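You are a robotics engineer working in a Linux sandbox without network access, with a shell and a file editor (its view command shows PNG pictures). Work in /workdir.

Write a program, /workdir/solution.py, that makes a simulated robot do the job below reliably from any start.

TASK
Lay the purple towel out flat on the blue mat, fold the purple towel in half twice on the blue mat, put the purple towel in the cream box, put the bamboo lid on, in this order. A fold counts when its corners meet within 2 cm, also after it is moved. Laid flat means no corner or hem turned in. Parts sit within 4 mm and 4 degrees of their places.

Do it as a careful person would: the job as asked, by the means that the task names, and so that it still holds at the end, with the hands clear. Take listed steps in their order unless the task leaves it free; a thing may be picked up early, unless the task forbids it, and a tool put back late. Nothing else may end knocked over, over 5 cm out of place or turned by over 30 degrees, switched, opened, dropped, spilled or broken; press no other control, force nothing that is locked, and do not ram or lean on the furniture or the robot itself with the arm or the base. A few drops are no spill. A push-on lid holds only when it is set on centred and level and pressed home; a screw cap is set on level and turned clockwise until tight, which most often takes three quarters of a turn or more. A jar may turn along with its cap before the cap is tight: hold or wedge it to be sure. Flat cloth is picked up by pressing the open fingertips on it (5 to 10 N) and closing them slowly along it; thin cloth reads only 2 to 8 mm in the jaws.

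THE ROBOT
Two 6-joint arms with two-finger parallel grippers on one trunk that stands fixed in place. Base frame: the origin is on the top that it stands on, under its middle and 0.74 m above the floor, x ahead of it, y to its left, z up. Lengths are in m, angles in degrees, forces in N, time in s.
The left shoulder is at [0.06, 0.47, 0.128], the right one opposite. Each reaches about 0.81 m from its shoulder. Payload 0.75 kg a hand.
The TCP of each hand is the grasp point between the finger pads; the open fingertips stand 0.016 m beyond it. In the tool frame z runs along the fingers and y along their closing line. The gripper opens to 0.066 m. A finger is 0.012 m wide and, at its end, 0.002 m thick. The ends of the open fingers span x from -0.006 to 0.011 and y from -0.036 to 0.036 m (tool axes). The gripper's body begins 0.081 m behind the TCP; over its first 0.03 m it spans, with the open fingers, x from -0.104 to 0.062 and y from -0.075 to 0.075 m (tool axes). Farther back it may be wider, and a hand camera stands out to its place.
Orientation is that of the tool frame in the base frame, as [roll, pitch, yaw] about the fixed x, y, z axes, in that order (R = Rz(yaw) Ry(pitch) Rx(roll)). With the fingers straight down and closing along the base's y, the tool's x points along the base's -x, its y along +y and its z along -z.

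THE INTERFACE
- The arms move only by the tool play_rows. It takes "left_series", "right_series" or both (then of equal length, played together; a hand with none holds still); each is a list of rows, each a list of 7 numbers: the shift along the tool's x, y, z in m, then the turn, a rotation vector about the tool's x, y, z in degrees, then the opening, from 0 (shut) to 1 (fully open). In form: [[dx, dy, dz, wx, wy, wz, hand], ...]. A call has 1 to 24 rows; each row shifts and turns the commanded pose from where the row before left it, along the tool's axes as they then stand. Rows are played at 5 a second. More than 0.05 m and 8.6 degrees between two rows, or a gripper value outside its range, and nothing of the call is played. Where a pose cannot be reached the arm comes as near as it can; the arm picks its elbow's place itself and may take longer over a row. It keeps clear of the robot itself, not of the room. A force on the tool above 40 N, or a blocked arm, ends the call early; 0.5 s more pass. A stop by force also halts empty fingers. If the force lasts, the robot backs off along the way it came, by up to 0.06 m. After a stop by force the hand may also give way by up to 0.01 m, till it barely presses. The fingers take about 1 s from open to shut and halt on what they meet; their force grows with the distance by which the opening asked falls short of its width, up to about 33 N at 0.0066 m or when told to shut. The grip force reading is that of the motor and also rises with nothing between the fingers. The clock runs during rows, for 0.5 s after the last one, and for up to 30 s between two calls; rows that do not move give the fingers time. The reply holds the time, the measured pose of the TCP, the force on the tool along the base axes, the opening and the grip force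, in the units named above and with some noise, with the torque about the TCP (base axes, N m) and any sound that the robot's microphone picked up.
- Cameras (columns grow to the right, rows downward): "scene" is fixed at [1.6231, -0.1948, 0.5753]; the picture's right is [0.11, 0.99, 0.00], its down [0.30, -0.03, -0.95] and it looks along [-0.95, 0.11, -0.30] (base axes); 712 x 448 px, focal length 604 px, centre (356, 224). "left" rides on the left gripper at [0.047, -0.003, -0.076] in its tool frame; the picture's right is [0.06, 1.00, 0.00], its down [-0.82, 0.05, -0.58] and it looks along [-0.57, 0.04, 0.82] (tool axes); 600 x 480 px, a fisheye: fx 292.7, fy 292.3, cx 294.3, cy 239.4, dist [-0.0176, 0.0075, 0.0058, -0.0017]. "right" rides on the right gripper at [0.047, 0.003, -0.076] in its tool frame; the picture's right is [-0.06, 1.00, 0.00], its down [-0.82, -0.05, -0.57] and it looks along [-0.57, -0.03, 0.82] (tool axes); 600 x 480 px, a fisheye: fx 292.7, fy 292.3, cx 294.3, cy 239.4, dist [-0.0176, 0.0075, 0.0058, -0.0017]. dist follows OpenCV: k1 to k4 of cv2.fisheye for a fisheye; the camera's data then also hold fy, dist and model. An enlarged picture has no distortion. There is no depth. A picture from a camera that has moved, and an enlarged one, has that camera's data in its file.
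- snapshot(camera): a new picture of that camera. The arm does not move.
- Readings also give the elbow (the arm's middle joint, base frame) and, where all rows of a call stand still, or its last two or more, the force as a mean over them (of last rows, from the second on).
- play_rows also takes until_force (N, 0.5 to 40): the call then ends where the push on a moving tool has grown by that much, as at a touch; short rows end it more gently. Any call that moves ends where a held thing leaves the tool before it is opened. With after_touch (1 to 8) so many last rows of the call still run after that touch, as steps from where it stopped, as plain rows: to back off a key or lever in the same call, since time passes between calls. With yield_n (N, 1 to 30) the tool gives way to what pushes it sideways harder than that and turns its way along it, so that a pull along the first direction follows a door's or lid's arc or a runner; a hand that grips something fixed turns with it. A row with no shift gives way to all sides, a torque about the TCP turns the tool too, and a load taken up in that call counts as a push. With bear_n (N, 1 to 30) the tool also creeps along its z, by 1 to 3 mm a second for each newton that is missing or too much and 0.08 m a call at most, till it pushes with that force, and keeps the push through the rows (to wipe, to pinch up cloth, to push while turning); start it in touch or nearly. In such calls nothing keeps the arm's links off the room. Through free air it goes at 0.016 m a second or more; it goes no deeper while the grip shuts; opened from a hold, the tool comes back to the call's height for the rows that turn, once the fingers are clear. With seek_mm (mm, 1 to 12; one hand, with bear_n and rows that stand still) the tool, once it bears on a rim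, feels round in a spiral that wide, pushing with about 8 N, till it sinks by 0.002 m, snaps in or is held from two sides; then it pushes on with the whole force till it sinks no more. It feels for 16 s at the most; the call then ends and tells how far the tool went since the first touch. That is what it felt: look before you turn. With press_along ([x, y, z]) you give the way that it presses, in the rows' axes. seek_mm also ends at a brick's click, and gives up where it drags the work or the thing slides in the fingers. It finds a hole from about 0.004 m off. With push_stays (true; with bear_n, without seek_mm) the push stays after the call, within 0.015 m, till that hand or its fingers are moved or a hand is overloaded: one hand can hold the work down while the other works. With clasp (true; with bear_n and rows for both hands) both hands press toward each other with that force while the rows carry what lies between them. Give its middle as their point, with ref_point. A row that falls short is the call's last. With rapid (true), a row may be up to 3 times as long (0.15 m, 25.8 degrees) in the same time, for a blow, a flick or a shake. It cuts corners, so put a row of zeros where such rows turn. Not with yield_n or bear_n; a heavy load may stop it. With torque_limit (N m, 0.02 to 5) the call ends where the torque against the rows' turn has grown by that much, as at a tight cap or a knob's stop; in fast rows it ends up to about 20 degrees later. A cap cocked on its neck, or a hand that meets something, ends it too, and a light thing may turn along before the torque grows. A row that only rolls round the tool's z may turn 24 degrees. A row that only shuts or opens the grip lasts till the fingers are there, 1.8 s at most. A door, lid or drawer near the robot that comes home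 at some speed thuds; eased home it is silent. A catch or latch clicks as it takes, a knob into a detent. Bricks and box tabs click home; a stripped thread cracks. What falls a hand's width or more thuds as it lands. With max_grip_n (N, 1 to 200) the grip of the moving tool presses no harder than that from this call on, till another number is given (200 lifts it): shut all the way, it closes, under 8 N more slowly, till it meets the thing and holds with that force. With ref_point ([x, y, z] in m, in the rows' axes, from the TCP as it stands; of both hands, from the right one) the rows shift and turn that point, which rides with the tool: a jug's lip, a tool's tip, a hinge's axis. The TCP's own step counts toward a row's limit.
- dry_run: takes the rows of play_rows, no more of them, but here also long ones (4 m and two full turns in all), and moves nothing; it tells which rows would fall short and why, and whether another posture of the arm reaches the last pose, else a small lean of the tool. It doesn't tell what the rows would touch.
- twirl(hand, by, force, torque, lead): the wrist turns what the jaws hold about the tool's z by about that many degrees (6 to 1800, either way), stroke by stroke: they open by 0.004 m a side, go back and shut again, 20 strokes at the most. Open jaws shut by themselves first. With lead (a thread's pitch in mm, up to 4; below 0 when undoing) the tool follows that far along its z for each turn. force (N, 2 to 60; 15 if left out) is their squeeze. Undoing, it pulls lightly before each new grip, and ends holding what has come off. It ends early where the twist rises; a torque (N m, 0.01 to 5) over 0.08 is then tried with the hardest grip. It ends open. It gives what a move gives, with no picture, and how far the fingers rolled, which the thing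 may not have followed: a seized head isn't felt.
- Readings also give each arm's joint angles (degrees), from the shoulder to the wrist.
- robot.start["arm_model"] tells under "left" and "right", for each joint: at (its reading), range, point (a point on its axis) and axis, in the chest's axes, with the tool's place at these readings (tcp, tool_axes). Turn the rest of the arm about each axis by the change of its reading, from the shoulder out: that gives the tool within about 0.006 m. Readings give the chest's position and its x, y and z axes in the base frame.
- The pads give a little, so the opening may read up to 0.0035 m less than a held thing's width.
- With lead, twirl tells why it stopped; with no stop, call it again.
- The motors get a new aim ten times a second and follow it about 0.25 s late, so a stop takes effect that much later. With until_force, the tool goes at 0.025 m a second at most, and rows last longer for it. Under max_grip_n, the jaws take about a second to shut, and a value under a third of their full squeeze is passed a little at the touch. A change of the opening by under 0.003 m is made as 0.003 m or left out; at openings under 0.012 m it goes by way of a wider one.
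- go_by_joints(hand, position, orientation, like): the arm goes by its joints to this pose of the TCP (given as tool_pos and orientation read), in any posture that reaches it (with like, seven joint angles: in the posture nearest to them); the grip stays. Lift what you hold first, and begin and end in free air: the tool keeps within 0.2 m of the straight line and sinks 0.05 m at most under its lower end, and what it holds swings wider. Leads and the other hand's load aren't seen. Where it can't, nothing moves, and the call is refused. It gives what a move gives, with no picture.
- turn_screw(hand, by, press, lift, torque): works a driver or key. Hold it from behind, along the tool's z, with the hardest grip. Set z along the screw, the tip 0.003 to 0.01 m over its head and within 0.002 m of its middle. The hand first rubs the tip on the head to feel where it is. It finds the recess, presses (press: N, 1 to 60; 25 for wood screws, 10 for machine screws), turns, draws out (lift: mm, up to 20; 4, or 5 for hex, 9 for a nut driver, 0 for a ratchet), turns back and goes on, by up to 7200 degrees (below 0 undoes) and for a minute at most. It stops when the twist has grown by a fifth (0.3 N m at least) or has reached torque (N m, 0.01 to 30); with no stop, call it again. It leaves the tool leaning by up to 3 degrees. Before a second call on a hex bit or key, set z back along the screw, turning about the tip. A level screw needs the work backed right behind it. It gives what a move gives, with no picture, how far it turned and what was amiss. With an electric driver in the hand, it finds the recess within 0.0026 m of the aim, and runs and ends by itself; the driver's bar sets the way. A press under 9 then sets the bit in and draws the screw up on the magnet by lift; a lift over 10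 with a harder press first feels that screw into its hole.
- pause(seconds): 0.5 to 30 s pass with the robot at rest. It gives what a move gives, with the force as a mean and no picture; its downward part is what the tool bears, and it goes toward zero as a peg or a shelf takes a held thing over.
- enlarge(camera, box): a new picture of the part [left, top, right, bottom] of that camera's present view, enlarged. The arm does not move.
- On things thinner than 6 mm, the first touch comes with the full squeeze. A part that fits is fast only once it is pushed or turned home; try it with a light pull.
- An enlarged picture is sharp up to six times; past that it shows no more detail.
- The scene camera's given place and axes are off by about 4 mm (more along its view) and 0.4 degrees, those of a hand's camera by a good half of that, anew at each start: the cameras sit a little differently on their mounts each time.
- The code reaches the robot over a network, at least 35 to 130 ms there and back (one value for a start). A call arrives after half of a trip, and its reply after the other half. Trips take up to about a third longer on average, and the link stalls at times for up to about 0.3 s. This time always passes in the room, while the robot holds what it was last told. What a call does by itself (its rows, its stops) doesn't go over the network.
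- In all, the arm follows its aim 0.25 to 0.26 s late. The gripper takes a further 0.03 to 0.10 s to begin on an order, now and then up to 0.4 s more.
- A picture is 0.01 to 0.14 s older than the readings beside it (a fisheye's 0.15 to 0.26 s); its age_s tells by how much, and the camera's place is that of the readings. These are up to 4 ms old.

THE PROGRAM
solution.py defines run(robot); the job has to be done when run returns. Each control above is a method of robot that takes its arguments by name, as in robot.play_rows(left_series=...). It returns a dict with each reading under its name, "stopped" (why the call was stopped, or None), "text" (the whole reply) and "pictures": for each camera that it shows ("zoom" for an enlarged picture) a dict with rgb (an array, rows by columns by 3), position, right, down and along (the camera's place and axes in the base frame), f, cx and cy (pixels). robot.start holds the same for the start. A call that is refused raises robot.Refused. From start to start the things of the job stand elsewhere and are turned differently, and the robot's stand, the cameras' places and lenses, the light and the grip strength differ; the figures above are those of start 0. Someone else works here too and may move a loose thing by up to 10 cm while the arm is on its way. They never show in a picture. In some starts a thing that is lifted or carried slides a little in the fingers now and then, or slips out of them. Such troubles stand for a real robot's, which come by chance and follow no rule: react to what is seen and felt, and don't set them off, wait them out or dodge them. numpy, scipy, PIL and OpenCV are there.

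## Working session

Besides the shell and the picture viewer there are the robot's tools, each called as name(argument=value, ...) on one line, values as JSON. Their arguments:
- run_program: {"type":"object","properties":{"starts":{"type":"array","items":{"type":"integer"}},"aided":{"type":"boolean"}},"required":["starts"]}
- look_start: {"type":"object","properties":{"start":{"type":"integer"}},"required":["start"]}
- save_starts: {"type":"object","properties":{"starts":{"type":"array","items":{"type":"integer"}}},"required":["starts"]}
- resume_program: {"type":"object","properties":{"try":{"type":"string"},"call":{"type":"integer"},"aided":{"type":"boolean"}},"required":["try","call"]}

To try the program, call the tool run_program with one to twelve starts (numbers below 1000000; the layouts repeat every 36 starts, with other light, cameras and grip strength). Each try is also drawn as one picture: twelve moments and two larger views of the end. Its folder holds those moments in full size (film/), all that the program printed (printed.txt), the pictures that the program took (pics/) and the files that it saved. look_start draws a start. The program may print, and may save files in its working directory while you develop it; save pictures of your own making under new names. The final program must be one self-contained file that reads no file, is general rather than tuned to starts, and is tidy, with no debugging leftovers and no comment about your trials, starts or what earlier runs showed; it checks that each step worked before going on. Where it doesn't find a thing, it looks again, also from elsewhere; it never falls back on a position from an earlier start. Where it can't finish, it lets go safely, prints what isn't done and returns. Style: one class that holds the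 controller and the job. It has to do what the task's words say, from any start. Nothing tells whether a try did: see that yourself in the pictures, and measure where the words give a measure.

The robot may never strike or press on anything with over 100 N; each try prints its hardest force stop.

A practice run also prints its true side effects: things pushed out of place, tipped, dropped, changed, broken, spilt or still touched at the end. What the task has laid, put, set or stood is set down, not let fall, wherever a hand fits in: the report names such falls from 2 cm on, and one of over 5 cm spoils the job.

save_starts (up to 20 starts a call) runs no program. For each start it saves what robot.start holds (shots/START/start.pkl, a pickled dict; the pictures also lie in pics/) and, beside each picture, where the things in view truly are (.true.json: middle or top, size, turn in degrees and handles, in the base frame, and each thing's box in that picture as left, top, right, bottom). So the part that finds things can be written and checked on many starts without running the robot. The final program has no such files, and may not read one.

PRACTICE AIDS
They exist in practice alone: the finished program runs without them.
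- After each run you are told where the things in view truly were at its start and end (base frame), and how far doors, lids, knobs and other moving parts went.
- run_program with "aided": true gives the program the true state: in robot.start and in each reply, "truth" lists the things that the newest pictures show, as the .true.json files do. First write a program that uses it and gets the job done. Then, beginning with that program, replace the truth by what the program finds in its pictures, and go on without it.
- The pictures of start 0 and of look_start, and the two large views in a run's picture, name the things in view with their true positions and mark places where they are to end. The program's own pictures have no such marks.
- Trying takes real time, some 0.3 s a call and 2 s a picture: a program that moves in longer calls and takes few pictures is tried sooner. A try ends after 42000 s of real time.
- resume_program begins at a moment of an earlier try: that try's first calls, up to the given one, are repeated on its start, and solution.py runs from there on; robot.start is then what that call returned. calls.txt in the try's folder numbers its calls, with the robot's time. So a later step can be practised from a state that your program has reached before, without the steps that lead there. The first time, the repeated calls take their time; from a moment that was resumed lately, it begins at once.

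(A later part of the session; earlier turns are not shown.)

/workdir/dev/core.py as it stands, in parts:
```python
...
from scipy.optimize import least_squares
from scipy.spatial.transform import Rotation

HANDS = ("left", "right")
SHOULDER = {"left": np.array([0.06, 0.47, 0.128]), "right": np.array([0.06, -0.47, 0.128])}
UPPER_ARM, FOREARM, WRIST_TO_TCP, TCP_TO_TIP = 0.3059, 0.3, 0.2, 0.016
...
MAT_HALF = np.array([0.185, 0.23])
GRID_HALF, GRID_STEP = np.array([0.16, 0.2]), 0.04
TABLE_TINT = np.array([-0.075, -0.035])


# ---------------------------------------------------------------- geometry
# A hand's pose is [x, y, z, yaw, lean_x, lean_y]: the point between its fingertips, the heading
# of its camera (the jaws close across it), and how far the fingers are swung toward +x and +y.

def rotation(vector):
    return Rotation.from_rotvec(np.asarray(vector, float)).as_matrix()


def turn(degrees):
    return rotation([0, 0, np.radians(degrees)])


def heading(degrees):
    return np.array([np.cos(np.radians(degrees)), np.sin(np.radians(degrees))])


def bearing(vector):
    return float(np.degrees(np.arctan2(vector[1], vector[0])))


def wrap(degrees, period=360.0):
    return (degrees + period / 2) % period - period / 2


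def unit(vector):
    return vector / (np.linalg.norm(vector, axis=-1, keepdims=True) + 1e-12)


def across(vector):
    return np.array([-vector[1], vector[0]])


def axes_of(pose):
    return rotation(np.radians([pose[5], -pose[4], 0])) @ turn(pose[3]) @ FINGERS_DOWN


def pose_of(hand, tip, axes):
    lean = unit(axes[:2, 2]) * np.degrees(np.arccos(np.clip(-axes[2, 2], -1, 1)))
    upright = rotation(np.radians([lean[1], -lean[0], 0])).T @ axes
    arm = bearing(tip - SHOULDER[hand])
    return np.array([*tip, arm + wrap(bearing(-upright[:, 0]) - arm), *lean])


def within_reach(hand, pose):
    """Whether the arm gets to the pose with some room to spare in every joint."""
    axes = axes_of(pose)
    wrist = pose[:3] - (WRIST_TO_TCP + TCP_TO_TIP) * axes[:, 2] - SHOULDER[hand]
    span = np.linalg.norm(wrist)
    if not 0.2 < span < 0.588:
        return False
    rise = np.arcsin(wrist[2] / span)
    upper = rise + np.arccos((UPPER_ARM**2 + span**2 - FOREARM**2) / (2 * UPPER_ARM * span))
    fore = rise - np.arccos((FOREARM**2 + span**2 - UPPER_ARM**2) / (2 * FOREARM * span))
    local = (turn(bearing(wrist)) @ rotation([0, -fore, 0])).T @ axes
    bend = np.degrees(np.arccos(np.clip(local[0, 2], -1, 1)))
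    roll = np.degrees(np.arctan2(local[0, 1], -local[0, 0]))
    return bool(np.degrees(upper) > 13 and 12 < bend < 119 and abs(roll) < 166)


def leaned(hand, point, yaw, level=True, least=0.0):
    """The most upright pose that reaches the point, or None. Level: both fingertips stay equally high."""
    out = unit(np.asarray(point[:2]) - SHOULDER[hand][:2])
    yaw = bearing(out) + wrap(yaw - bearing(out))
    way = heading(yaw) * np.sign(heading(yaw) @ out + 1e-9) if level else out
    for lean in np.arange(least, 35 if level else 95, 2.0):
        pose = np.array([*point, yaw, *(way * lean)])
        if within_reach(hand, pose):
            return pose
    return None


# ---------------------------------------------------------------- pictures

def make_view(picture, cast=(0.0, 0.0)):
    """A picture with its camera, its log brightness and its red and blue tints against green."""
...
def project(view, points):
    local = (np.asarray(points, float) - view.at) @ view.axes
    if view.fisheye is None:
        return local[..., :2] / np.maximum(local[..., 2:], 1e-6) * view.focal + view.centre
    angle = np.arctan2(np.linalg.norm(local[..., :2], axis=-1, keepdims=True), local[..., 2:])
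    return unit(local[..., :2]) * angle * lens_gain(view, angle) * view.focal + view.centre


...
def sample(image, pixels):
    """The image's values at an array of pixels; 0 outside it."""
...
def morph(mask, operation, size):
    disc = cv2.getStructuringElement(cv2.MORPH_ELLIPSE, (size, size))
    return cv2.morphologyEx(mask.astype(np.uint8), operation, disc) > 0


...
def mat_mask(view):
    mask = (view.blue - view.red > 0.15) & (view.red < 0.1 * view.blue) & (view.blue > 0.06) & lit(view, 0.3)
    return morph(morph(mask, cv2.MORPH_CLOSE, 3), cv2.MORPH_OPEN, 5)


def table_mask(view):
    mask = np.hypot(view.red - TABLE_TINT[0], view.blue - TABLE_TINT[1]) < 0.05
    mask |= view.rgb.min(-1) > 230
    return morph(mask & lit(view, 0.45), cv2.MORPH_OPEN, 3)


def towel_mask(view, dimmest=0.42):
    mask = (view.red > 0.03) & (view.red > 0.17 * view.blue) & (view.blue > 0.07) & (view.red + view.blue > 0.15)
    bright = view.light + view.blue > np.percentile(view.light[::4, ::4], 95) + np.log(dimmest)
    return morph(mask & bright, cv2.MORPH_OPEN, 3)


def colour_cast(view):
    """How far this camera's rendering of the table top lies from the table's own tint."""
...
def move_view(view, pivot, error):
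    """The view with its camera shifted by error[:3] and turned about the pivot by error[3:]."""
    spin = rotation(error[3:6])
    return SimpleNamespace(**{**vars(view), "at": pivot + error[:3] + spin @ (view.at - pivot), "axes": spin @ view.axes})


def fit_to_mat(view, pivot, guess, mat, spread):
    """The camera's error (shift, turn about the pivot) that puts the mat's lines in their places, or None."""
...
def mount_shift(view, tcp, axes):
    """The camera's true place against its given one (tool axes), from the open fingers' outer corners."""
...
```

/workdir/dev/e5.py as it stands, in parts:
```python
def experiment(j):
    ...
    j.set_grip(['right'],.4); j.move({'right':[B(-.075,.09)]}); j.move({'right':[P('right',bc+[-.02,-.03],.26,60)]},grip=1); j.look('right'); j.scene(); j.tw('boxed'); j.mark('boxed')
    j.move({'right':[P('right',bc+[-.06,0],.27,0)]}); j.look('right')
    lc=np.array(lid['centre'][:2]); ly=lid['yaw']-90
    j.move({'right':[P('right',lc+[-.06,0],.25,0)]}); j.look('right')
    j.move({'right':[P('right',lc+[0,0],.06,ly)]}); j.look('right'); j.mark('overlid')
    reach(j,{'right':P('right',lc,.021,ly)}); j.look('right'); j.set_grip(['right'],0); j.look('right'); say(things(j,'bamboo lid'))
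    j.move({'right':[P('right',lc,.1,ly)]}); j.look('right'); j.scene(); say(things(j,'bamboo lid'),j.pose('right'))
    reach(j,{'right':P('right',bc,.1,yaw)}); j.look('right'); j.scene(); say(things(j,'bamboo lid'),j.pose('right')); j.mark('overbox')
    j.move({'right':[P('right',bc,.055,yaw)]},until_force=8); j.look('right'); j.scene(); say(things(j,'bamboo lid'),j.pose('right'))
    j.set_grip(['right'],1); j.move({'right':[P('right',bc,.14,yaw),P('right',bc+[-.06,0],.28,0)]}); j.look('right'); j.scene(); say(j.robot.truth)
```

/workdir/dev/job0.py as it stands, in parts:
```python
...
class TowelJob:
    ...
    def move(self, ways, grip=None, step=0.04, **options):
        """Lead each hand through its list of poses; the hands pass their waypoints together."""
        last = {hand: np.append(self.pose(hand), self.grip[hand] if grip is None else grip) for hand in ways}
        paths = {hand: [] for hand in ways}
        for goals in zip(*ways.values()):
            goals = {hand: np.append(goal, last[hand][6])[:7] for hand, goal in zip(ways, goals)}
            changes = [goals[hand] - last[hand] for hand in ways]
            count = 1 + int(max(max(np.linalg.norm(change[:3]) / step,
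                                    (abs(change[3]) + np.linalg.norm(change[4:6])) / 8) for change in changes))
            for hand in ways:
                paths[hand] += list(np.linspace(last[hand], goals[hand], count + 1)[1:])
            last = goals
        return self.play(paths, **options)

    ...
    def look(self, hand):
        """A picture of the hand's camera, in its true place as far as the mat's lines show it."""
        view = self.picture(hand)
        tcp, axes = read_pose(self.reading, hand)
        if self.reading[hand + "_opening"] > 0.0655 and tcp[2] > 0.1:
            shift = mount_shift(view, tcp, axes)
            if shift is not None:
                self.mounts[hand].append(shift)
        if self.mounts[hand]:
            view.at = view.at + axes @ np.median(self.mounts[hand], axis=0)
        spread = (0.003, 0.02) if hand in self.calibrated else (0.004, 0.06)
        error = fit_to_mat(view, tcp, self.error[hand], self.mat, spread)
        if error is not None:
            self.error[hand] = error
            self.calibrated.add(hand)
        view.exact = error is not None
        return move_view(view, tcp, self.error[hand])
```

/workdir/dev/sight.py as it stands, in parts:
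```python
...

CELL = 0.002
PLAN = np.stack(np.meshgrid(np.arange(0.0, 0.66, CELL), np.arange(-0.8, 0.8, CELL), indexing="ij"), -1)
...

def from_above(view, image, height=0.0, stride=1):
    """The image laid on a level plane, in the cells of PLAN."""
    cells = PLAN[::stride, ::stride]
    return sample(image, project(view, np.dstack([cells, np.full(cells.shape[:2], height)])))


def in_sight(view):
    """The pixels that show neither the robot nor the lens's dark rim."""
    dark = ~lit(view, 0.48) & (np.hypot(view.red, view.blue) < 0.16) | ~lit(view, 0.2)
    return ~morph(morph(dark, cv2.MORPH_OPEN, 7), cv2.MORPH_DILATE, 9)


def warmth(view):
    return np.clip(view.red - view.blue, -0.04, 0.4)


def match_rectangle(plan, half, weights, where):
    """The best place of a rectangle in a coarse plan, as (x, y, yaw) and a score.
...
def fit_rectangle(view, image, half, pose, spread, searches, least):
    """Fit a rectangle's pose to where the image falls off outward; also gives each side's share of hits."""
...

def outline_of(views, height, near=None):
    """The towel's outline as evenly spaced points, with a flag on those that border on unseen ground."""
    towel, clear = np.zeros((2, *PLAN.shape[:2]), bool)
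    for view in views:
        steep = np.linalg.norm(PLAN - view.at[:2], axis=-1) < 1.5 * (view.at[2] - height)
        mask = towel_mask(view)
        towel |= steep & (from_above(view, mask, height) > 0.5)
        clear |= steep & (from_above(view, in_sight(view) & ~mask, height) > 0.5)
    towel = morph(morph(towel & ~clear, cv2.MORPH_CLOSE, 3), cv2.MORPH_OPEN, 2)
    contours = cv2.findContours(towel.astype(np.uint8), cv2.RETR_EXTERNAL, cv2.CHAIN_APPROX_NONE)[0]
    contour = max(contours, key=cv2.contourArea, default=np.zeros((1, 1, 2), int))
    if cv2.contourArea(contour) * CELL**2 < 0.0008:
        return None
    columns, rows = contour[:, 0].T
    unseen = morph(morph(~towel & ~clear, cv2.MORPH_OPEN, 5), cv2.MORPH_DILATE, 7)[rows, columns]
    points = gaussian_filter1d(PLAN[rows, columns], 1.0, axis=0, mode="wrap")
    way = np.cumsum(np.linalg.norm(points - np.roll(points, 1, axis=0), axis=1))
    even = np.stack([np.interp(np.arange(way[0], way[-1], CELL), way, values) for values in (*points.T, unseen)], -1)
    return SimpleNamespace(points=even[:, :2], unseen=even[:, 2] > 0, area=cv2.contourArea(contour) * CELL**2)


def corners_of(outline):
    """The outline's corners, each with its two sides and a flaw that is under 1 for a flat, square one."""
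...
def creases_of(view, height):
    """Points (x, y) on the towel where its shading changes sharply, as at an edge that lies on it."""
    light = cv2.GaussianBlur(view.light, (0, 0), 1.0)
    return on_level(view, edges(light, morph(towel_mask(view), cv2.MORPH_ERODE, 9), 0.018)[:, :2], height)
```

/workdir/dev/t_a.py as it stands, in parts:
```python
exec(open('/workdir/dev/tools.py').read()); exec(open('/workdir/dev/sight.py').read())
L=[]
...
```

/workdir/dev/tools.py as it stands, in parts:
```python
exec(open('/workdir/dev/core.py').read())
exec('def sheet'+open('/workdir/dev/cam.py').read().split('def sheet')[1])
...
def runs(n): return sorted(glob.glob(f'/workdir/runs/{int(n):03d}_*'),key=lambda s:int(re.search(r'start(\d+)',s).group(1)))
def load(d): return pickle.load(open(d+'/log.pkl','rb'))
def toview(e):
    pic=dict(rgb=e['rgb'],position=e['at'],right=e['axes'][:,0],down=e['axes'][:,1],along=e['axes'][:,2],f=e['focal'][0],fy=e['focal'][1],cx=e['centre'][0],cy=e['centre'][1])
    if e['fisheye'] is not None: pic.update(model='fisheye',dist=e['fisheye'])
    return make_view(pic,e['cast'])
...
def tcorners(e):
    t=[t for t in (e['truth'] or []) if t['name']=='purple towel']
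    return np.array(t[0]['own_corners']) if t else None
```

```bash
cd /workdir && sed -i -E "s/weights=1 - [0-9.]+ \* clipped/weights=1 - 0.9 * clipped/; s/if not 0.2 < span/if not 0.17 < span/" dev/core.py && python3 - <<'E'
s=open('dev/core.py').read()
a=s.index('def leaned'); b=s.index('# ---------------------------------------------------------------- pictures')
s=s[:a]+'''def posture(hand, spot, height, yaw, level=False):
    """The most upright pose that reaches the point. Level: with both fingertips equally high, if it can."""
    out = unit(np.asarray(spot) - SHOULDER[hand][:2])
    yaw = bearing(out) + wrap(yaw - bearing(out))
    along = heading(yaw) * np.sign(heading(yaw) @ out + 1e-9)
    for way, most in [(along, 35)] * level + [(out, 95)]:
        for lean in np.arange(0, most, 2.0):
            pose = np.array([*spot, height, yaw, *(way * lean)])
            if within_reach(hand, pose):
                return pose
    raise Setback(f"a place is out of the {hand} hand's reach")


def swung(hand, pose, lean):
    """The pose with as much of this further lean as the arm allows."""
    poses = [pose + [0, 0, 0, 0, *(share * np.asarray(lean))] for share in np.linspace(1, 0, 11)]
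    return next((pose for pose in poses if within_reach(hand, pose)), pose)


def read_pose(reading, hand):
    axes = Rotation.from_euler("xyz", reading[hand + "_orientation"], degrees=True).as_matrix()
    return np.array(reading[hand + "_tool_pos"], float), axes


def with_sag(hand, tcp, axes):
    """The aim that lets the soft arm come to rest at this pose."""
    out = tcp[:2] - SHOULDER[hand][:2]
    return tcp + [0, 0, 0.055 * out @ out], rotation([*across(out) * -0.058, 0]) @ axes


'''+s[b:]
s=s.replace('''TABLE_TINT = np.array([-0.075, -0.035])
''','''TABLE_TINT = np.array([-0.075, -0.035])

TOWEL_WIDTH, TOWEL_LENGTH, LAYER = 0.297, 0.396, 0.0055
EDGE_INSET, EDGE_BITE, EDGE_GRIP, HELD_HEM = 0.018, 0.012, 0.7, 0.031
STACK_INSET = 0.06

CASE_HALF, OPENING_HALF = np.array([0.124, 0.099]), np.array([0.12, 0.095])
RIM_HEIGHT, PLATE, PLUG = 0.055, 0.004, 0.007

PARKING = {"left": ((0.3, 0.42), 0.25, 0), "right": ((0.28, -0.36), 0.24, 20)}
CLEAR_HEIGHT = 0.11

CELL = 0.002
PLAN = np.stack(np.meshgrid(np.arange(0.0, 0.66, CELL), np.arange(-0.8, 0.8, CELL), indexing="ij"), -1)
WORKTOP = (np.abs(PLAN - [0.34, 0]) < [0.26, 0.64]).all(-1)


class Setback(Exception):
    """A step did not work out."""
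''')
s=s.replace('from scipy.spatial.transform','from scipy.spatial import cKDTree\nfrom scipy.spatial.transform')
open('dev/core.py','w').write(s)
s=open('dev/sight.py').read()
a=s.index('CELL = 0.002'); b=s.index('def from_above')
s=s[:a]+s[b:]
s=s.replace("def outline_of(views, height, near=None):","def outline_of(views, height):")
s+='''

def quad_of(outline):
    """The outline's extreme points (near right, near left, far left, far right) and the sides between them."""
    angle = wrap(cv2.minAreaRect(outline.points.astype(np.float32))[2], 90)
    quad = np.array([outline.points[(outline.points @ heading(angle + way)).argmax()] for way in (225, 135, 45, -45)])
    return quad, np.linalg.norm(np.roll(quad, -1, axis=0) - quad, axis=1)


def lies_flat(towel):
    quad, sides = quad_of(towel)
    corners = [corner.at for corner in corners_of(towel) if corner.flaw < 1.2]
    return (len(corners) == 4 and cKDTree(corners).query(quad)[0].max() < 0.01 and len(towel.creases) < 60
            and (np.abs(sides - [TOWEL_LENGTH - 0.004, TOWEL_WIDTH - 0.004] * 2) < 0.011).all()
            and towel.area > 0.955 * TOWEL_LENGTH * TOWEL_WIDTH)


def lies_folded(towel, folds):
    """Whether the outline has the folded size, with no edge lying far inside it by the corners."""
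    quad, sides = quad_of(towel)
    size = np.array([TOWEL_LENGTH / folds, TOWEL_WIDTH / 2] * 2)
    by_corners = towel.creases[cKDTree(quad[:2 // folds]).query(towel.creases)[0] < 0.05]
    inside = cKDTree(towel.points).query(by_corners)[0] > 0.022
    return (np.abs(sides - size) < 0.012 + 0.003 * folds).all() and towel.area > 0.9 * size[0] * size[1] and inside.sum() < 25


def shift_between(old, new, spot):
    """How far the outline around a spot lies from where it was seen before; None if it is not the same."""
    seen = new.points[~new.unseen & (np.linalg.norm(new.points - spot, axis=1) < 0.06)]
    if len(seen) < 12:
        return None
    tree, shift = cKDTree(old.points), np.zeros(2)
    for _ in range(30):
        gaps, nearest = tree.query(seen - shift)
        shift += np.average(seen - shift - old.points[nearest], axis=0, weights=1 / (gaps + 0.003))
    return shift if np.linalg.norm(shift) < 0.025 and np.median(gaps) < 0.006 else None
'''
open('dev/sight.py','w').write(s)
E
cat > dev/job.py <<'E'


class TowelJob:
    """Spreads the towel, folds it twice, puts it in the box and closes the box."""

    def __init__(self, robot):
        self.robot = robot
        self.reading = robot.start
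        self.error = {hand: np.zeros(6) for hand in HANDS}
        self.mounts = {hand: [] for hand in HANDS}
        self.cast = {}
        self.grip = {hand: 1.0 for hand in HANDS}
        self.holding = set()
        self.mat = self.box = self.lid = None
        self.tried_tips = []
        self.lays = 0
        self.undone = ["lay the towel flat", "fold it once", "fold it twice", "put it in the box", "put the lid on"]

    def run(self):
        steps = list(self.undone)
        try:
            self.find_mat()
            self.pack_towel(steps)
            self.close_box()
            self.undone = []
        except (Setback, self.robot.Refused) as problem:
            print(f"Stopped: {problem}.")
        self.recover()
        print("Not done: " + ", ".join(self.undone) + "." if self.undone else "The job is done.")

    # ------------------------------------------------------------ moving

    def pose(self, hand):
        tcp, axes = read_pose(self.reading, hand)
        axes = rotation(self.error[hand][3:]) @ axes
        return pose_of(hand, tcp + self.error[hand][:3] + TCP_TO_TIP * axes[:, 2], axes)

    def aim(self, hand, pose):
        axes = axes_of(pose)
        tcp = pose[:3] - TCP_TO_TIP * axes[:, 2] - self.error[hand][:3]
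        return with_sag(hand, tcp, rotation(-self.error[hand][3:]) @ axes)

    def play(self, paths, **options):
        """One call through poses that have the grip as a seventh number."""
        series = {}
        for hand, path in paths.items():
            tcp, axes = self.aim(hand, self.pose(hand))
            rows = series[hand + "_series"] = []
            for pose in path:
                next_tcp, next_axes = self.aim(hand, pose)
                spin = Rotation.from_matrix(axes.T @ next_axes).as_rotvec(degrees=True)
                rows.append([float(value) for value in (*(next_tcp - tcp) @ axes, *spin, np.clip(pose[6], 0, 1))])
                tcp, axes = next_tcp, next_axes
            self.grip[hand] = rows[-1][6]
        self.reading = self.robot.play_rows(**series, **options)
        stopped = self.reading["stopped"]
        if stopped and "left the tool" not in stopped and "until_force" not in options:
            raise Setback(stopped)
        lost = {hand for hand in self.holding if self.reading[hand + "_opening"] < 0.0012}
        if lost:
            self.holding -= lost
            raise Setback("the load slipped out of the fingers")

    def plan(self, ways, grip, step):
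        last = {hand: np.append(self.pose(hand), self.grip[hand] if grip is None else grip) for hand in ways}
        paths = {hand: [] for hand in ways}
        for goals in zip(*ways.values()):
            goals = {hand: np.append(goal[:6], last[hand][6]) for hand, goal in zip(ways, goals)}
            changes = [goals[hand] - last[hand] for hand in ways]
            count = 1 + int(max(max(np.linalg.norm(change[:3]) / step,
                                    (abs(change[3]) + np.linalg.norm(change[4:6])) / 8) for change in changes))
            for hand in ways:
                paths[hand] += list(np.linspace(last[hand], goals[hand], count + 1)[1:])
            last = goals
        return {hand: np.array(path) for hand, path in paths.items()}

    def move(self, ways, grip=None, step=0.04):
        """Lead each hand through its list of poses; the hands pass their waypoints together."""
        failures = 0
        while len(next(iter(ways.values()))):
            paths = self.plan(ways, grip, step)
            self.play({hand: path[:24] for hand, path in paths.items()})
            gaps = np.max([np.linalg.norm((path[:24, :6] - self.pose(hand)) * np.repeat([1, 0.002], 3), axis=1)
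                           for hand, path in paths.items()], axis=0)
            arrived = gaps[-1] < 0.03 and not self.reading["stopped"]
            failures += not arrived
            if failures > 3:
                raise Setback("a hand does not get to its place")
            done = len(gaps) if arrived else min(gaps.argmin() + 1, len(gaps) - 1)
            ways = {hand: path[done:] for hand, path in paths.items()}

    def settle(self, goals, within=0.0025):
        """Go to the poses, and again while the joints' friction leaves a hand short of its own."""
        for _ in range(3):
            self.move({hand: [goal] for hand, goal in goals.items()})
            if all(np.linalg.norm((self.pose(hand) - goal)[:3]) < within for hand, goal in goals.items()):
                break

    def travel(self, goals, grip=1.0):
        """Take empty hands to their poses, above all that stands on the table."""
        ways = {}
        for hand, goal in goals.items():
            now = self.pose(hand)
            ends = [pose if pose[2] > CLEAR_HEIGHT else posture(hand, pose[:2], CLEAR_HEIGHT, pose[3]) for pose in (now, goal)]
            ways[hand] = [*ends, goal]
        self.move(ways, grip)

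    def release(self, hands, grip, retreat=(0.0, 0.0, 0.05)):
        self.holding -= set(hands)
        self.play({hand: [[*self.pose(hand), grip]] for hand in hands})
        self.move({hand: [self.pose(hand) + [*retreat, 0, 0, 0]] for hand in hands})

    def parking(self, hands):
        return {hand: posture(hand, *PARKING[hand]) for hand in hands}

    def recover(self):
        """Set down what the hands still hold, open them and take them out of the way."""
        for step in (self.set_down, lambda: self.travel(self.parking(HANDS))):
            try:
                step()
            except (Setback, self.robot.Refused) as problem:
                print(f"While clearing the hands: {problem}.")
                self.holding.clear()

    def set_down(self):
        if self.holding and self.lid is not None:
            self.put_lid_back()
        elif self.holding:
            ways = {}
            for hand in self.holding:
                now = self.pose(hand)
                y = np.clip(now[1], *self.mat[1] + ([0.05, 0.25] if hand == "left" else [-0.15, -0.1]))
                x = self.mat[0] + (0.07 if now[0] < self.mat[0] else -0.1)
                ways[hand] = [posture(hand, (now[0], y), max(now[2], 0.08), now[3]), posture(hand, (x, y), 0.03, now[3])]
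            self.move(ways)
            self.release(list(ways), 0.7)

    # ------------------------------------------------------------ looking

    def picture(self, camera):
        picture = self.robot.snapshot(camera=camera)["pictures"][camera]
        if camera not in self.cast:
            self.cast[camera] = colour_cast(make_view(picture))
        return make_view(picture, self.cast[camera])

    def look(self, hand, spread=(0.003, 0.02)):
        """A picture of the hand's camera. Unless spread is None, the mat's lines correct the hand's readings."""
        view = self.picture(hand)
        tcp, axes = read_pose(self.reading, hand)
        if self.reading[hand + "_opening"] > 0.0655 and tcp[2] > 0.2:
            shift = mount_shift(view, tcp, axes)
            if shift is not None:
                self.mounts[hand].append(shift)
        if self.mounts[hand]:
            view.at = view.at + axes @ np.median(self.mounts[hand], axis=0)
        error = fit_to_mat(view, tcp, self.error[hand], self.mat, spread) if spread else None
        view.exact = error is not None
        if view.exact:
            self.error[hand] = error
        return move_view(view, tcp, self.error[hand])

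    def find_mat(self):
        """Find the mat with the scene camera, and tie both hands' readings to it."""
        for _ in range(3):
            view = self.picture("scene")
            plan = from_above(view, mat_mask(view).astype(np.float32) - table_mask(view), 0.0, 2)
            self.mat, score = match_rectangle(plan, MAT_HALF, (0.2, 0.4, -0.4), WORKTOP)
            if score > 0.35:
                break
            self.travel(self.parking(HANDS))
        else:
            raise Setback("the mat is not in sight")
        loose = list(HANDS)
        for offset, height in (((-0.08, 0.0), 0.29), ((-0.02, 0.02), 0.24), ((-0.12, -0.02), 0.2)):
            sides = {"left": (0, 0.16), "right": (0, -0.19)}
            self.travel({hand: posture(hand, self.mat[:2] + offset + sides[hand], height, 0) for hand in HANDS})
            for hand in list(loose):
                if self.look(hand, (0.012 if len(loose) == 2 else 0.006, 0.06)).exact:
                    if len(loose) == 2:
                        self.mat[:2] -= self.error[hand][:2]
                        self.error[hand][:2] = 0
                    loose.remove(hand)
            if not loose:
                return
        raise Setback("a hand's camera does not make out the mat")

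    def towel_spots(self):
        """Places to look for the towel: where the scene camera shows it, then all along the table."""
        view = self.picture("scene")
        mask = morph(from_above(view, towel_mask(view, 0.3), 0.01) > 0.5, cv2.MORPH_CLOSE, 9) & WORKTOP
        count, labels, stats, _ = cv2.connectedComponentsWithStats(mask.astype(np.uint8))
        spots = [self.mat[:2] + [0, side] for side in (0.0, 0.3, -0.3)]
        if count > 1 and stats[1:, 4].max() * CELL**2 > 0.004:
            spots.insert(0, PLAN[labels == 1 + stats[1:, 4].argmax()].mean(0))
        return spots

    def survey(self, height):
        """The towel's outline and creases, seen from as many places as it takes."""
        for spot in self.towel_spots():
            hand, other = HANDS if spot[1] > self.mat[1] - MAT_HALF[1] else HANDS[::-1]
            spots, views = [spot - [0.055, 0]], []
            while len(views) < 3:
                self.travel({hand: posture(hand, np.maximum(spots[-1], [0.2, -1]), 0.31, 0), **self.parking([other])})
                views.append(self.look(hand))
                towel = outline_of(views, height)
                if towel is None or towel.unseen.sum() < 8:
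                    break
                unseen = towel.points[towel.unseen]
                missing = unseen[cKDTree(spots).query(unseen)[0].argmax()]
                inward = towel.points.mean(0) - missing
                spots.append(missing + unit(inward) * min(np.linalg.norm(inward), 0.13))
            if towel is not None:
                towel.creases = max((creases_of(view, height) for view in views), key=len)
                towel.hand = hand
                return towel
        raise Setback("the towel is not in sight")

    def find_case(self, known, height, weights, refine):
        """The pose of the box or the lid, seen from straight above it by the right hand."""
        places = [(0.33, y, 0) for y in self.mat[1] + np.array([-0.43, -0.58, -0.3])]
        where = WORKTOP & (PLAN[..., 1] < self.mat[1])
        for place in ([] if known is None else [known[[0, 1, 3]]]) + places:
            for _ in range(3):
                spot = place[:2] - 0.02 * heading(place[2])
                self.travel({"right": posture("right", spot, 0.255 + height, place[2]), **self.parking(["left"])})
                view = self.look("right", (0.003, 0.02) if spot[1] > self.mat[1] - 0.42 else None)
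                plan = from_above(view, np.where(in_sight(view), warmth(view) - 0.1, 0), height, 2)
                found, score = match_rectangle(plan, CASE_HALF, weights, where)
                if score < 0.05:
                    break
                if np.linalg.norm(found[:2] - place[:2]) < 0.035 and abs(found[2] - place[2]) < 12:
                    pose, hits = refine(view, np.array([*found[:2], height, found[2], 0, 0]))
                    if np.sort(hits)[1] > 0.5:
                        return pose, view
                place = found
        raise Setback("the box or the lid is not in sight")

    def find_box(self):
        self.box, view = self.find_case(self.box, RIM_HEIGHT, (-0.6, 1.6, -1), fit_box)
        return view

    def box_moved(self, before, lid=None):
        """Whether the box's foot, as the scene camera sees it, has changed since an earlier picture."""
        now = self.picture("scene")
        toward = (PLAN - self.box[:2]) @ unit(now.at[:2] - self.box[:2])
        band = (np.abs(depth_in(self.box, PLAN)) < 0.035) & (toward > 0.02)
        if lid is not None:
            band &= depth_in(lid, PLAN) < -0.035
        for view in (before, now):
            band &= from_above(view, in_sight(view) & ~morph(towel_mask(view, 0.2), cv2.MORPH_DILATE, 7)) > 0.99
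        change = np.abs(from_above(now, warmth(now)) - from_above(before, warmth(before)))[band]
        return band.any() and np.mean(change > 0.1) > 0.08

    # ------------------------------------------------------------ the towel

    def pack_towel(self, steps):
        """Look at the towel, take the step that its state calls for, and so on until it lies in the box."""
        self.find_box()
        folds = -1
        for _ in range(18):
            towel = self.survey(LAYER * 2**max(folds + 1, 0))
            folds = self.progress(towel, folds)
            self.undone = steps[folds + 1:]
            try:
                (self.spread, self.fold_across, self.fold_along, self.put_in_box)[folds + 1](towel)
                if folds == 2:
                    self.undone = steps[-1:]
                    return
            except Setback as problem:
                print(f"Trying again: {problem}.")
                self.recover()
        raise Setback("the towel does not come to lie as it should")

    def progress(self, towel, folds):
        """The number of good folds that the towel now has, at most one more than before; -1 unless it is flat."""
        quad, _ = quad_of(towel)
        overhang = (np.abs(quad - self.mat[:2]) - MAT_HALF).max()
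        for count in range(min(folds + 1, 2), 0, -1):
            if lies_folded(towel, count) and (overhang < 0.04 or count == 2):
                return count
        square = abs(bearing(quad[1] - quad[0]) - 90) < 8
        return 0 if lies_flat(towel) and overhang < 0.004 and square and quad[:, 0].min() > 0.17 else -1

    def pinch(self, towel, spots, grip, layers=1, tilt=0.0):
        """Press the open fingertips on the cloth and close them. Spots: a hand's place and yaw."""
        def pose(hand, height):
            spot, yaw = spots[hand]
            return swung(hand, posture(hand, spot, height, yaw, True), across(heading(yaw)) * tilt)

        hands, top = list(spots), LAYER * layers
        self.travel({hand: pose(hand, 0.05 + top) for hand in hands}, grip)
        for hand in hands:
            near = outline_of([self.look(hand)], top)
            shift = near and shift_between(towel, near, spots[hand][0])
            if shift is None:
                raise Setback("the towel is not where it was")
            spots[hand] = (spots[hand][0] + shift, spots[hand][1])
        self.move({hand: [pose(hand, 0.0045 + 0.62 * top)] for hand in hands})
        rows = [grip] * (4 if layers == 1 else 6) + [0]
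        self.play({hand: [[*self.pose(hand), row] for row in rows] for hand in hands}, bear_n=5 if layers == 1 else 6)
        self.holding |= set(hands)
        self.move({hand: [pose(hand, 0.04 + top)] for hand in hands}, grip=0)

    def pinch_edge(self, towel, left, right):
        """Take a long edge by its two corners."""
        along = unit(right - left)
        inward = across(along) * np.sign((towel.points.mean(0) - left) @ across(along))
        self.pinch(towel, {"left": (left + EDGE_INSET * along + EDGE_BITE * inward, bearing(along)),
                           "right": (right - EDGE_INSET * along + EDGE_BITE * inward, bearing(-along))}, EDGE_GRIP)

    def move_pair(self, way, y, gap, yaws):
        """Carry both hands, a gap apart, through a list of (x, height)."""
        self.move({hand: [posture(hand, (x, y + side * gap / 2), height, yaw, height < 0.03) for x, height in way]
                   for hand, side, yaw in zip(HANDS, (1, -1), yaws)})

    def towel_place(self):
        """Where the flat towel is to lie: the x of its near edge and the y of its middle."""
        box_edge = self.box[1] + np.abs(turn(self.box[3])[1, :2]) @ CASE_HALF
        right = max(-0.07, box_edge + 0.03, self.mat[1] - MAT_HALF[1] + 0.025)
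        right = min(right, self.mat[1] + MAT_HALF[1] - 0.014 - TOWEL_LENGTH)
        return np.clip(0.2, self.mat[0] - 0.168, self.mat[0] - 0.14), right + TOWEL_LENGTH / 2

    def lay(self, way, gap, yaws):
        """Hang the towel by the held edge and draw it down on the mat, outward (way 1) or inward (-1)."""
        near, y = self.towel_place()
        end = near + TOWEL_WIDTH / 2 + way * (TOWEL_WIDTH / 2 - HELD_HEM)
        start = end - way * 0.29
        self.move_pair([((self.pose("left")[0] + start) / 2, 0.2), (start, 0.28)], y, gap, yaws)
        curve = ((0.285, 0.24), (0.18, 0.195), (0.088, 0.115), (0.02, 0.04), (0.0, 0.012))
        self.move_pair([(end - way * rest, height) for rest, height in curve], y, gap, yaws)
        self.release(HANDS, 0.5, (0, 0, 0.08))

    def spread(self, towel):
        """Lay the towel out by a long edge if one lies open; else find such an edge first."""
        edges = open_edges(towel)
        if towel.hand == "right":
            self.fetch(towel)
        elif edges and self.lays < 3:
            self.lays += 1
            _, left, right, way = min(edges, key=lambda edge: edge[0])
            self.pinch_edge(towel, left, right)
            self.lay(way, TOWEL_LENGTH - 2 * EDGE_INSET, (-90, 90))
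        else:
            self.lays = 0
            self.hang_by_tip(towel)
            self.take_tail()
            self.take_long_edge()

    def fetch(self, towel):
        """Bring the towel onto the mat from where only the right hand gets at it."""
        self.find_box()
        spot, yaw = towel.points.mean(0), self.box[3]
        if depth_in(self.box, spot) > -0.05:
            local = np.clip((spot - self.box[:2]) @ turn(yaw)[:2, :2], -CASE_HALF + [0.03, 0.07], CASE_HALF - [0.03, 0.07])
            spot = self.box[:2] + turn(yaw)[:2, :2] @ local
        self.travel({"right": posture("right", spot, 0.075, yaw)})
        self.play({"right": [[*self.pose("right"), row] for row in [1] * 23 + [0]]}, bear_n=5)
        self.holding.add("right")
        self.move({"right": [posture("right", spot, 0.42, yaw), posture("right", self.mat[:2] + [-0.05, 0.0], 0.4, 40)]}, grip=0)
        self.set_down()

    def hang_by_tip(self, towel):
        """Lift the towel by its sharpest tip, and trail its lowest corner out on the mat."""
        def merit(corner):
            tried = sum(np.linalg.norm(corner.at - tip) < 0.02 for tip in self.tried_tips)
            stretch = max(np.linalg.norm(corner.at - SHOULDER["left"][:2]) - 0.55, 0)
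            return corner.sharpness - 0.3 * corner.inward[0] - tried - 5 * stretch

        tips = [corner for corner in corners_of(towel) if np.linalg.norm(corner.at - SHOULDER["left"][:2]) > 0.17]
        far = SimpleNamespace(at=towel.points[towel.points[:, 0].argmax()], inward=np.array([-1.0, 0.0]))
        tip = max(tips, key=merit, default=far)
        self.tried_tips.append(tip.at)
        yaw = wrap(bearing(tip.inward), 180)
        self.pinch(towel, {"left": (tip.at + 0.022 * tip.inward, yaw)}, 1.0)
        lifted = (self.pose("left")[:2] + [0.3, 0.3]) / 2
        self.move({"left": [posture("left", lifted, 0.3, (yaw + 85) / 2),
                            *(posture("left", (0.3, y), 0.49, 85) for y in (0.22, 0.05))]})
        length = hanging_length(self.picture("scene"), self.pose("left")[:3])
        trail = ((0.07, 0.0), (0.21, 0.033), (0.32, 0.095), (0.38, 0.165))
        self.move({"left": [posture("left", (0.3, y), length - drop, 85) for y, drop in trail]})
        if length < 0.36:
            self.move({"left": [posture("left", (0.32, 0.44), 0.04, 85)]})
            self.release(["left"], 0.7)
            raise Setback("the towel did not hang by a corner")

    def take_tail(self):
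        """With the right hand, take the corner that lies opposite the held one, and lay the towel down by both."""
        for attempt in range(3):
            self.travel({"right": posture("right", (0.27, 0.01), 0.17, 80)})
            tail = outline_of([self.look("right")], LAYER)
            if tail is None:
                raise Setback("the towel's free corner is not in sight")
            tip = tail.points[tail.points[:, 1].argmin()]
            inward = unit(self.pose("left")[:2] - tip)
            try:
                self.pinch(tail, {"right": (tip + (0.025 + 0.005 * attempt) * inward, bearing(inward))}, 1.0)
                break
            except Setback:
                if "left" not in self.holding or attempt == 2:
                    raise
        y = self.towel_place()[1] + 0.035
        self.move_pair([(0.28, 0.24)], y, 0.36, (90, 90))
        self.move_pair([(0.16, 0.25)], y, 0.4, (90, 90))
        self.move_pair([(0.17, 0.21), (0.28, 0.16), (0.36, 0.09), (0.41, 0.02)], y, 0.4, (90, 90))
        self.release(["left"], 0.6, (0, 0.02, 0.07))

    def take_long_edge(self):
        """With the left hand, take the corner that shares a long edge with the right hand's, and lay the towel out."""
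        held = self.pose("right")[:2]
        self.travel({"left": posture("left", (0.22, held[1] + 0.3), 0.26, 0)})
        towel = outline_of([self.look("left")], LAYER)
        corners = [corner for corner in (corners_of(towel) if towel else []) if corner.flaw < 1.6
                   and 0.32 < np.linalg.norm(held - corner.at) < 0.41 and (corner.sides @ unit(held - corner.at)).max() > 0.93]
        if not corners:
            raise Setback("no long edge lies open")
        corner = min(corners, key=lambda corner: corner.flaw)
        along = unit(held - corner.at)
        spot = corner.at + EDGE_INSET * along + EDGE_BITE * across(along) * np.sign(across(along) @ corner.inward)
        self.pinch(towel, {"left": (spot, bearing(along))}, EDGE_GRIP)
        self.lay(-1, np.linalg.norm(spot - held) - 0.005, (-90, 60))

    def fold_across(self, towel):
        """Fold the far edge onto the near one, with a hand at either corner."""
        def arc(stages):
            return {hand: [swung(hand, posture(hand, starts[hand] + share * (goals[hand] - starts[hand]), height, yaws[hand]), lean * outward)
                           for share, height, lean in stages] for hand in HANDS}

        near_right, near_left, far_left, far_right = quad_of(towel)[0]
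        self.pinch_edge(towel, far_left, far_right)
        starts = {hand: self.pose(hand)[:2] for hand in HANDS}
        along = unit(near_right - near_left)
        outward = across(along)
        yaws = {"left": bearing(along), "right": bearing(-along)}
        corners = {"left": near_left + 0.018 * outward, "right": near_right + 0.018 * outward}
        offsets = {"left": HELD_HEM * outward + EDGE_INSET * along, "right": HELD_HEM * outward - EDGE_INSET * along}
        goals = {hand: corners[hand] + offsets[hand] for hand in HANDS}
        try:
            self.move(arc([(0.2, 0.06, 0), (0.6, 0.07, 5)]))
            for hand in HANDS:
                goals[hand] = corner_near(self.look(hand), corners[hand], LAYER) + offsets[hand]
            self.move(arc([(0.8, 0.052, 24)]))
            self.settle({hand: way[0] for hand, way in arc([(1, 0.02, 30)]).items()}, 0.006)
        except Setback:
            back = {hand: way for hand, way in arc([(0.5, 0.09, 0), (-0.08, 0.02, 0)]).items() if hand in self.holding}
            if back:
                self.move(back)
                self.release(list(back), 0.5)
            raise
        self.release(HANDS, 0.4, (*-0.02 * outward, 0.04))

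    def fold_along(self, towel):
        """Fold the left end onto the right one, having drawn the towel clear of the box if need be."""
        near_right, near_left, far_left, far_right = quad_of(towel)[0]
        along = unit(near_right + far_right - near_left - far_left)
        outward, yaw = across(along), bearing(across(along))
        start = near_left + STACK_INSET * unit(far_left - near_left) + EDGE_BITE * along
        room = -depth_in(self.box, near_right + np.outer([0.03, 0.09], outward)).max()
        draw = np.clip(0.045 - room, 0, 0.06)
        self.pinch(towel, {"left": (start, yaw)}, EDGE_GRIP, 2, -6)
        corner = near_right - (0.018 + draw) * along
        if draw > 0:
            start = start - draw * along
            self.move({"left": [posture("left", start, 0.04, yaw)]})
        goal = corner + STACK_INSET * outward - 0.037 * along
        self.move({"left": [posture("left", start + share * (goal - start), height, yaw)
                            for share, height in ((0.12, 0.06), (0.3, 0.11), (0.62, 0.12))]})
        goal += corner_near(self.look("left"), corner, 2 * LAYER) - corner
        self.move({"left": [posture("left", goal - back * along, height, yaw) for back, height in ((0.06, 0.08), (0.02, 0.045))]})
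        self.settle({"left": posture("left", goal, 0.028, yaw)})
        self.release(["left"], 0.4, (*0.015 * along, 0.047))

    def put_in_box(self, towel):
        """Lift the folded towel by its open end and lay it in the box, the closed end first."""
        def lay_down(middle, yaw):
            way = heading(yaw)
            side = across(way) * (TOWEL_WIDTH / 4 - STACK_INSET)
            self.move({"right": [posture("right", middle + side + ahead * way, height, yaw - 90)
                                 for ahead, height in ((0.085, 0.19), (0.025, 0.15), (-0.03, 0.09), (-0.057, 0.037))]})
            self.release(["right"], 0.4, (*-0.005 * way, 0.06))

        near_right, near_left, far_left, far_right = quad = quad_of(towel)[0]
        inward = unit(near_left + far_left - near_right - far_right)
        yaw = bearing(inward) - 90
        spot = near_right + STACK_INSET * unit(far_right - near_right) + STACK_BITE * inward
        self.find_box()
        before = self.picture("scene")
        self.pinch(towel, {"right": (spot, yaw)}, STACK_GRIP, 4, 12)
        way = heading(self.box[3])
        above = self.box[:2] + 0.085 * way + across(way) * (TOWEL_WIDTH / 4 - STACK_INSET)
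        self.move({"right": [posture("right", spot + ahead * inward, height, yaw) for ahead, height in ((0.02, 0.08), (0.07, 0.16), (0.05, 0.27))]
                   + [posture("right", above, 0.27, self.box[3] - 90)]})
        if self.box_moved(before):
            self.move({"right": [posture("right", quad.mean(0) + 0.085 * inward, 0.27, yaw)]})
            lay_down(quad.mean(0), yaw + 90)
            raise Setback("the box was moved")
        lay_down(self.box[:2], self.box[3])
        view = self.find_box()
        towel = outline_of([view], 0.004 + 4 * LAYER)
        if towel is None or depth_in(self.box, towel.points).min() < -0.002:
            raise Setback("the towel does not lie inside the box")
        if (np.abs(quad_of(towel)[1] - [TOWEL_WIDTH / 2, TOWEL_LENGTH / 2] * 2) > 0.022).any():
            raise Setback("the folds came apart in the box")

    # ------------------------------------------------------------ the lid

    def close_box(self):
        for _ in range(6):
            try:
                self.put_lid_on()
                return
            except Setback as problem:
                print(f"Trying again: {problem}.")
                self.recover()
        raise Setback("the lid does not go on")

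    def put_lid_on(self):
        self.find_box()
        over_box = posture("right", self.box[:2], 0.105, self.box[3])
        self.travel({"right": over_box})
        self.box, hits = fit_box(self.look("right"), self.box, 2.0)
        if np.sort(hits)[1] < 0.3:
            raise Setback("the box is not where it was")
        error, before = self.error["right"].copy(), self.picture("scene")
        lid, _ = self.find_case(self.lid, PLATE + PLUG, (0.6, 0.4, -1), fit_lid)
        self.lid = self.take_lid(lid)
        self.lid_error, self.error["right"] = self.error["right"], error
        self.move({"right": [over_box]})
        if self.box_moved(before, self.lid):
            raise Setback("the box was moved")
        self.seat_lid()
        self.move({"right": [over_box]})
        lid, hits = fit_lid(self.look("right", None), self.box + [0, 0, PLATE, 0, 0, 0])
        off = lid - self.box
        if np.sort(hits)[1] < 0.3 or off[2] > PLATE + 0.0035 or np.linalg.norm(off[4:]) > 1.2:
            self.take_lid(self.find_case(self.box, RIM_HEIGHT + PLATE, (0.6, 0.4, -1), fit_lid)[0])
            raise Setback("the lid did not sink into its seat")

    def take_lid(self, lid):
        """Grip the knob and lift the lid; gives the pose that it had."""
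        self.travel({"right": lid + [0, 0, 0.06, 0, 0, 0]})
        lid, hits = fit_lid(self.look("right", None), lid)
        if np.sort(hits)[1] < 0.3:
            raise Setback("the lid is not where it was")
        self.settle({"right": lid + [0, 0, 0.007, 0, 0, 0]})
        self.play({"right": [[*self.pose("right"), 0]]})
        if not 0.015 < self.reading["right_opening"] < 0.034:
            raise Setback("the fingers missed the knob")
        self.holding.add("right")
        self.knob_offset = (lid - self.pose("right"))[:2] @ heading(lid[3])
        self.move({"right": [np.array([*lid[:2], 0.105, lid[3], 0, 0])]}, step=0.03)
        return lid

    def held_lid(self):
        """A function that gives the hand's pose for a pose of the lid, as the lid now sits in the fingers."""
        hand = self.pose("right")
        guess = hand + [*self.knob_offset * heading(hand[3]), -0.007, 0, 0, 0]
        view = self.look("right", None)
        lid, hits = fit_rectangle(view, view.red - view.blue, CASE_HALF, guess,
                                  np.array([0.001, 0.001, 0.005, 3, 4, 4]), (0.025, 0.01, 0.004), 0.02)
        if np.sort(hits)[1] < 0.15:
            raise Setback("the lid cannot be made out in the hand")
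        offset, twist = (hand - lid)[:3] @ axes_of(lid), axes_of(lid).T @ axes_of(hand)
        return lambda goal: pose_of("right", goal[:3] + axes_of(goal) @ offset, axes_of(goal) @ twist)

    def seat_lid(self):
        """Dip one corner of the plug into the box, slide it against the walls, and let the lid down level."""
        hand_for = self.held_lid()
        diagonal = heading(self.box[3]) + across(heading(self.box[3]))

        def over_seat(shift, rise, slant):
            return hand_for(self.box + [*shift * diagonal, PLATE + rise, 0, *slant * diagonal])

        dipped = OPENING_HALF.sum() * np.tan(np.radians(4)) + PLUG - 0.004
        self.move({"right": [over_seat(0.005, dipped + 0.012, 4)]})
        self.settle({"right": over_seat(0.005, dipped, 4)}, 0.002)
        self.move({"right": [over_seat(-0.005, dipped, 4)]})
        self.move({"right": [over_seat(-0.004, -0.001, 0)]}, step=0.006)
        self.release(["right"], 1.0, (0, 0, 0.035))

    def put_lid_back(self):
        now = self.pose("right")
        self.move({"right": [np.array([*now[:2], 0.115, now[3], 0, 0])]})
        self.error["right"] = self.lid_error
        self.move({"right": [self.lid + [0, 0, rise, 0, 0, 0] for rise in (0.1, 0.03)]})
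        self.settle({"right": self.lid + [0, 0, 0.008, 0, 0, 0]}, 0.004)
        self.release(["right"], 1.0)


def run(robot):
    TowelJob(robot).run()
E
cat >> dev/sight.py <<'E'


def corner_near(view, expected, height):
    """The towel's corner that the view shows by the expected place; that place if it shows none."""
    outline = outline_of([view], height)
    found = [corner.at for corner in (corners_of(outline) if outline else []) if np.linalg.norm(corner.at - expected) < 0.035]
    return min(found, key=lambda at: np.linalg.norm(at - expected), default=expected)


def open_edges(towel):
    """The long edges that lie open across the table: (flaw, left corner, right corner, 1 if far else -1)."""
    corners = [corner for corner in corners_of(towel) if corner.flaw < 1.5]
    found = []
    for left in corners:
        for right in corners:
            along = unit(right.at - left.at)
            straight = min((left.sides @ along).max(), (right.sides @ -along).max()) > 0.94
            way = -np.sign(left.inward @ across(along))
            if (along[1] < -0.85 and straight and way == -np.sign(right.inward @ across(along))
                    and abs(np.linalg.norm(right.at - left.at) - TOWEL_LENGTH + 0.008) < 0.025):
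                found.append((max(left.flaw, right.flaw) - 0.2 * way, left.at, right.at, way))
    return found


def hanging_length(view, top):
    """How far the towel hangs below a point, as the scene camera sees it."""
    side, z = np.meshgrid(np.arange(-0.2, 0.2, CELL), np.arange(0, top[2], CELL))
    plane = np.dstack([top[:2] + side[..., None] * across(unit(top[:2] - view.at[:2])), z])
    mask = morph(sample(towel_mask(view, 0.28), project(view, plane)) > 0.5, cv2.MORPH_CLOSE, 5)
    count, labels, stats, _ = cv2.connectedComponentsWithStats(mask.astype(np.uint8))
    if count < 2:
        raise Setback("the towel does not hang from the hand")
    return np.clip(top[2] - z[labels == 1 + stats[1:, 4].argmax()].min() + 0.018, 0.24, 0.47)


def depth_in(pose, points):
    """How far points lie inside the outline of the box or the lid; negative outside it."""
    return (CASE_HALF - np.abs((points - pose[:2]) @ turn(pose[3])[:2, :2])).min(-1)


def fit_box(view, guess, slant=0.5):
    """The rim's pose: first by the walls' colour, then by the bright rim around the opening."""
    spread = np.array([0.01, 0.01, 0.005, 3, slant, slant])
    pose, _ = fit_rectangle(view, warmth(view), CASE_HALF - 0.002, guess, spread, (0.015, 0.006), 0.02)
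    return fit_rectangle(view, -view.light, OPENING_HALF, pose, spread / 2, (0.005, 0.003), 0.03)


def fit_lid(view, guess):
    spread = np.array([0.01, 0.01, 0.01, 3, 3, 3])
    return fit_rectangle(view, view.red - view.blue, CASE_HALF, guess, spread, (0.02, 0.008, 0.004), 0.02)
E
sed -i 's/^STACK_INSET = 0.06/STACK_INSET, STACK_BITE, STACK_GRIP = 0.06, 0.02, 1.0/' dev/core.py
cat > dev/t_chk.py <<'E'
exec(open('/workdir/dev/tools.py').read()); exec(open('/workdir/dev/sight.py').read())
for d in runs(8):
    V,C=load(d)
    print(d[-1],'hang',hanging_length(toview({**V[5],'cast':colour_cast(toview({**V[5],'cast':(0,0)}))}),V[5]['poses']['left'][:3]).round(3),(V[5]['poses']['left'][2]-tcorners(V[5])[:,2].min()).round(3))
    for old,new in ((6,8),(11,12),(15,17),(15,18),(22,24),(22,25)):
        if new>=len(V): continue
        o,n=outline_of([toview(V[old])],.005),outline_of([toview(V[new])],.005); s=shift_between(o,n,V[new]['poses'][V[new]['name']][:2])
        print(None if s is None else (s*1000).round(1),end=' ')
    if len(V)>31:
        v=toview(V[31]); t=outline_of([v],.011); t.creases=creases_of(v,.011); print('\n   strip',quad_of(t)[1],t.area,lies_folded(t,1),tcorners(V[31])[:,:2].ravel())
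V,C=load(runs(10)[0])
for i,z in ((7,.022),(9,.022),(20,.026)):
    v=toview(V[i]); t=outline_of([v],z); t.creases=creases_of(v,z); print('stack',*quad_of(t),t.area,lies_folded(t,2),tcorners(V[i]))
E
python3 dev/t_chk.py
```

```text
0 hang 0.423 0.434
[-2.5 -1.3] [0.2 0.7] [1.6 2.4] [-0. -0.] [-1.3 -1.4] [-0.2  1.6] 
   strip [0.3876 0.1177 0.3913 0.125 ] 0.052995999999999995 False [ 0.305 -0.052  0.238  0.334  0.178  0.331  0.168 -0.066]
1 hang 0.446 0.423
[ 1.5 -1. ] [ 2.3 -0.1] [ 0.1 -0.4] None 2 hang 0.436 0.415
[ 0.2 -0.4] [-0.  0.] [ 0.9 -0.7] [1.1 1.4] [ 4. -0.] None 
   strip [0.3889 0.1391 0.3902 0.1425] 0.057117999999999995 True [ 0.199  0.001  0.207  0.38   0.205  0.386  0.196 -0.013]
3 hang 0.436 0.428
[0.1 0.2] [-0.4 -0.4] [0.5 3.1] None [ 2.5 -0.8] [12.1  2.8] 
   strip [0.3884 0.1455 0.3959 0.1415] 0.060458 True [ 0.172 -0.108  0.181  0.278  0.16   0.278  0.162 -0.121]
4 hang 0.426 0.418
[ -4.7 -17.3] [-0.1 -0.2] [ 0.6 -1.5] [ 8.8 -0. ] [-1.9 -2.1] [2.  2.7] 
   strip [0.3863 0.1362 0.3959 0.1344] 0.055035999999999995 False [ 0.26  -0.11   0.261  0.269  0.195  0.275  0.2   -0.122]
5 hang 0.404 0.423
[-0.2 -0. ] [-0.6 -0. ] None None [2.6 2.4] None 
   strip [0.3965 0.1436 0.3923 0.1411] 0.056805999999999995 True [ 0.153 -0.07   0.149  0.326  0.156  0.329  0.15  -0.07 ]
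stack [[ 0.1527 -0.0593]
 [ 0.1514  0.1399]
 [ 0.2934  0.1343]
 [ 0.294  -0.0492]] [0.1992 0.1422 0.1834 0.1417] 0.02785 True [[ 0.147 -0.053  0.009]
 [ 0.148 -0.066  0.014]
 [ 0.154 -0.052  0.023]
 [ 0.146 -0.052  0.003]]
stack [[ 0.1507 -0.0613]
 [ 0.1518  0.1402]
 [ 0.2936  0.1321]
 [ 0.2947 -0.0485]] [0.2015 0.142  0.1806 0.1446] 0.027895999999999997 True [[ 0.147 -0.053  0.009]
 [ 0.148 -0.066  0.014]
 [ 0.154 -0.052  0.023]
 [ 0.146 -0.052  0.003]]
stack [[ 0.1836 -0.3212]
 [ 0.1756 -0.186 ]
 [ 0.3661 -0.1864]
 [ 0.3605 -0.3247]] [0.1355 0.1905 0.1384 0.1769] 0.027021999999999997 False [[ 0.172 -0.196  0.015]
 [ 0.173 -0.186  0.019]
 [ 0.187 -0.189  0.024]
 [ 0.174 -0.184  0.008]]
```

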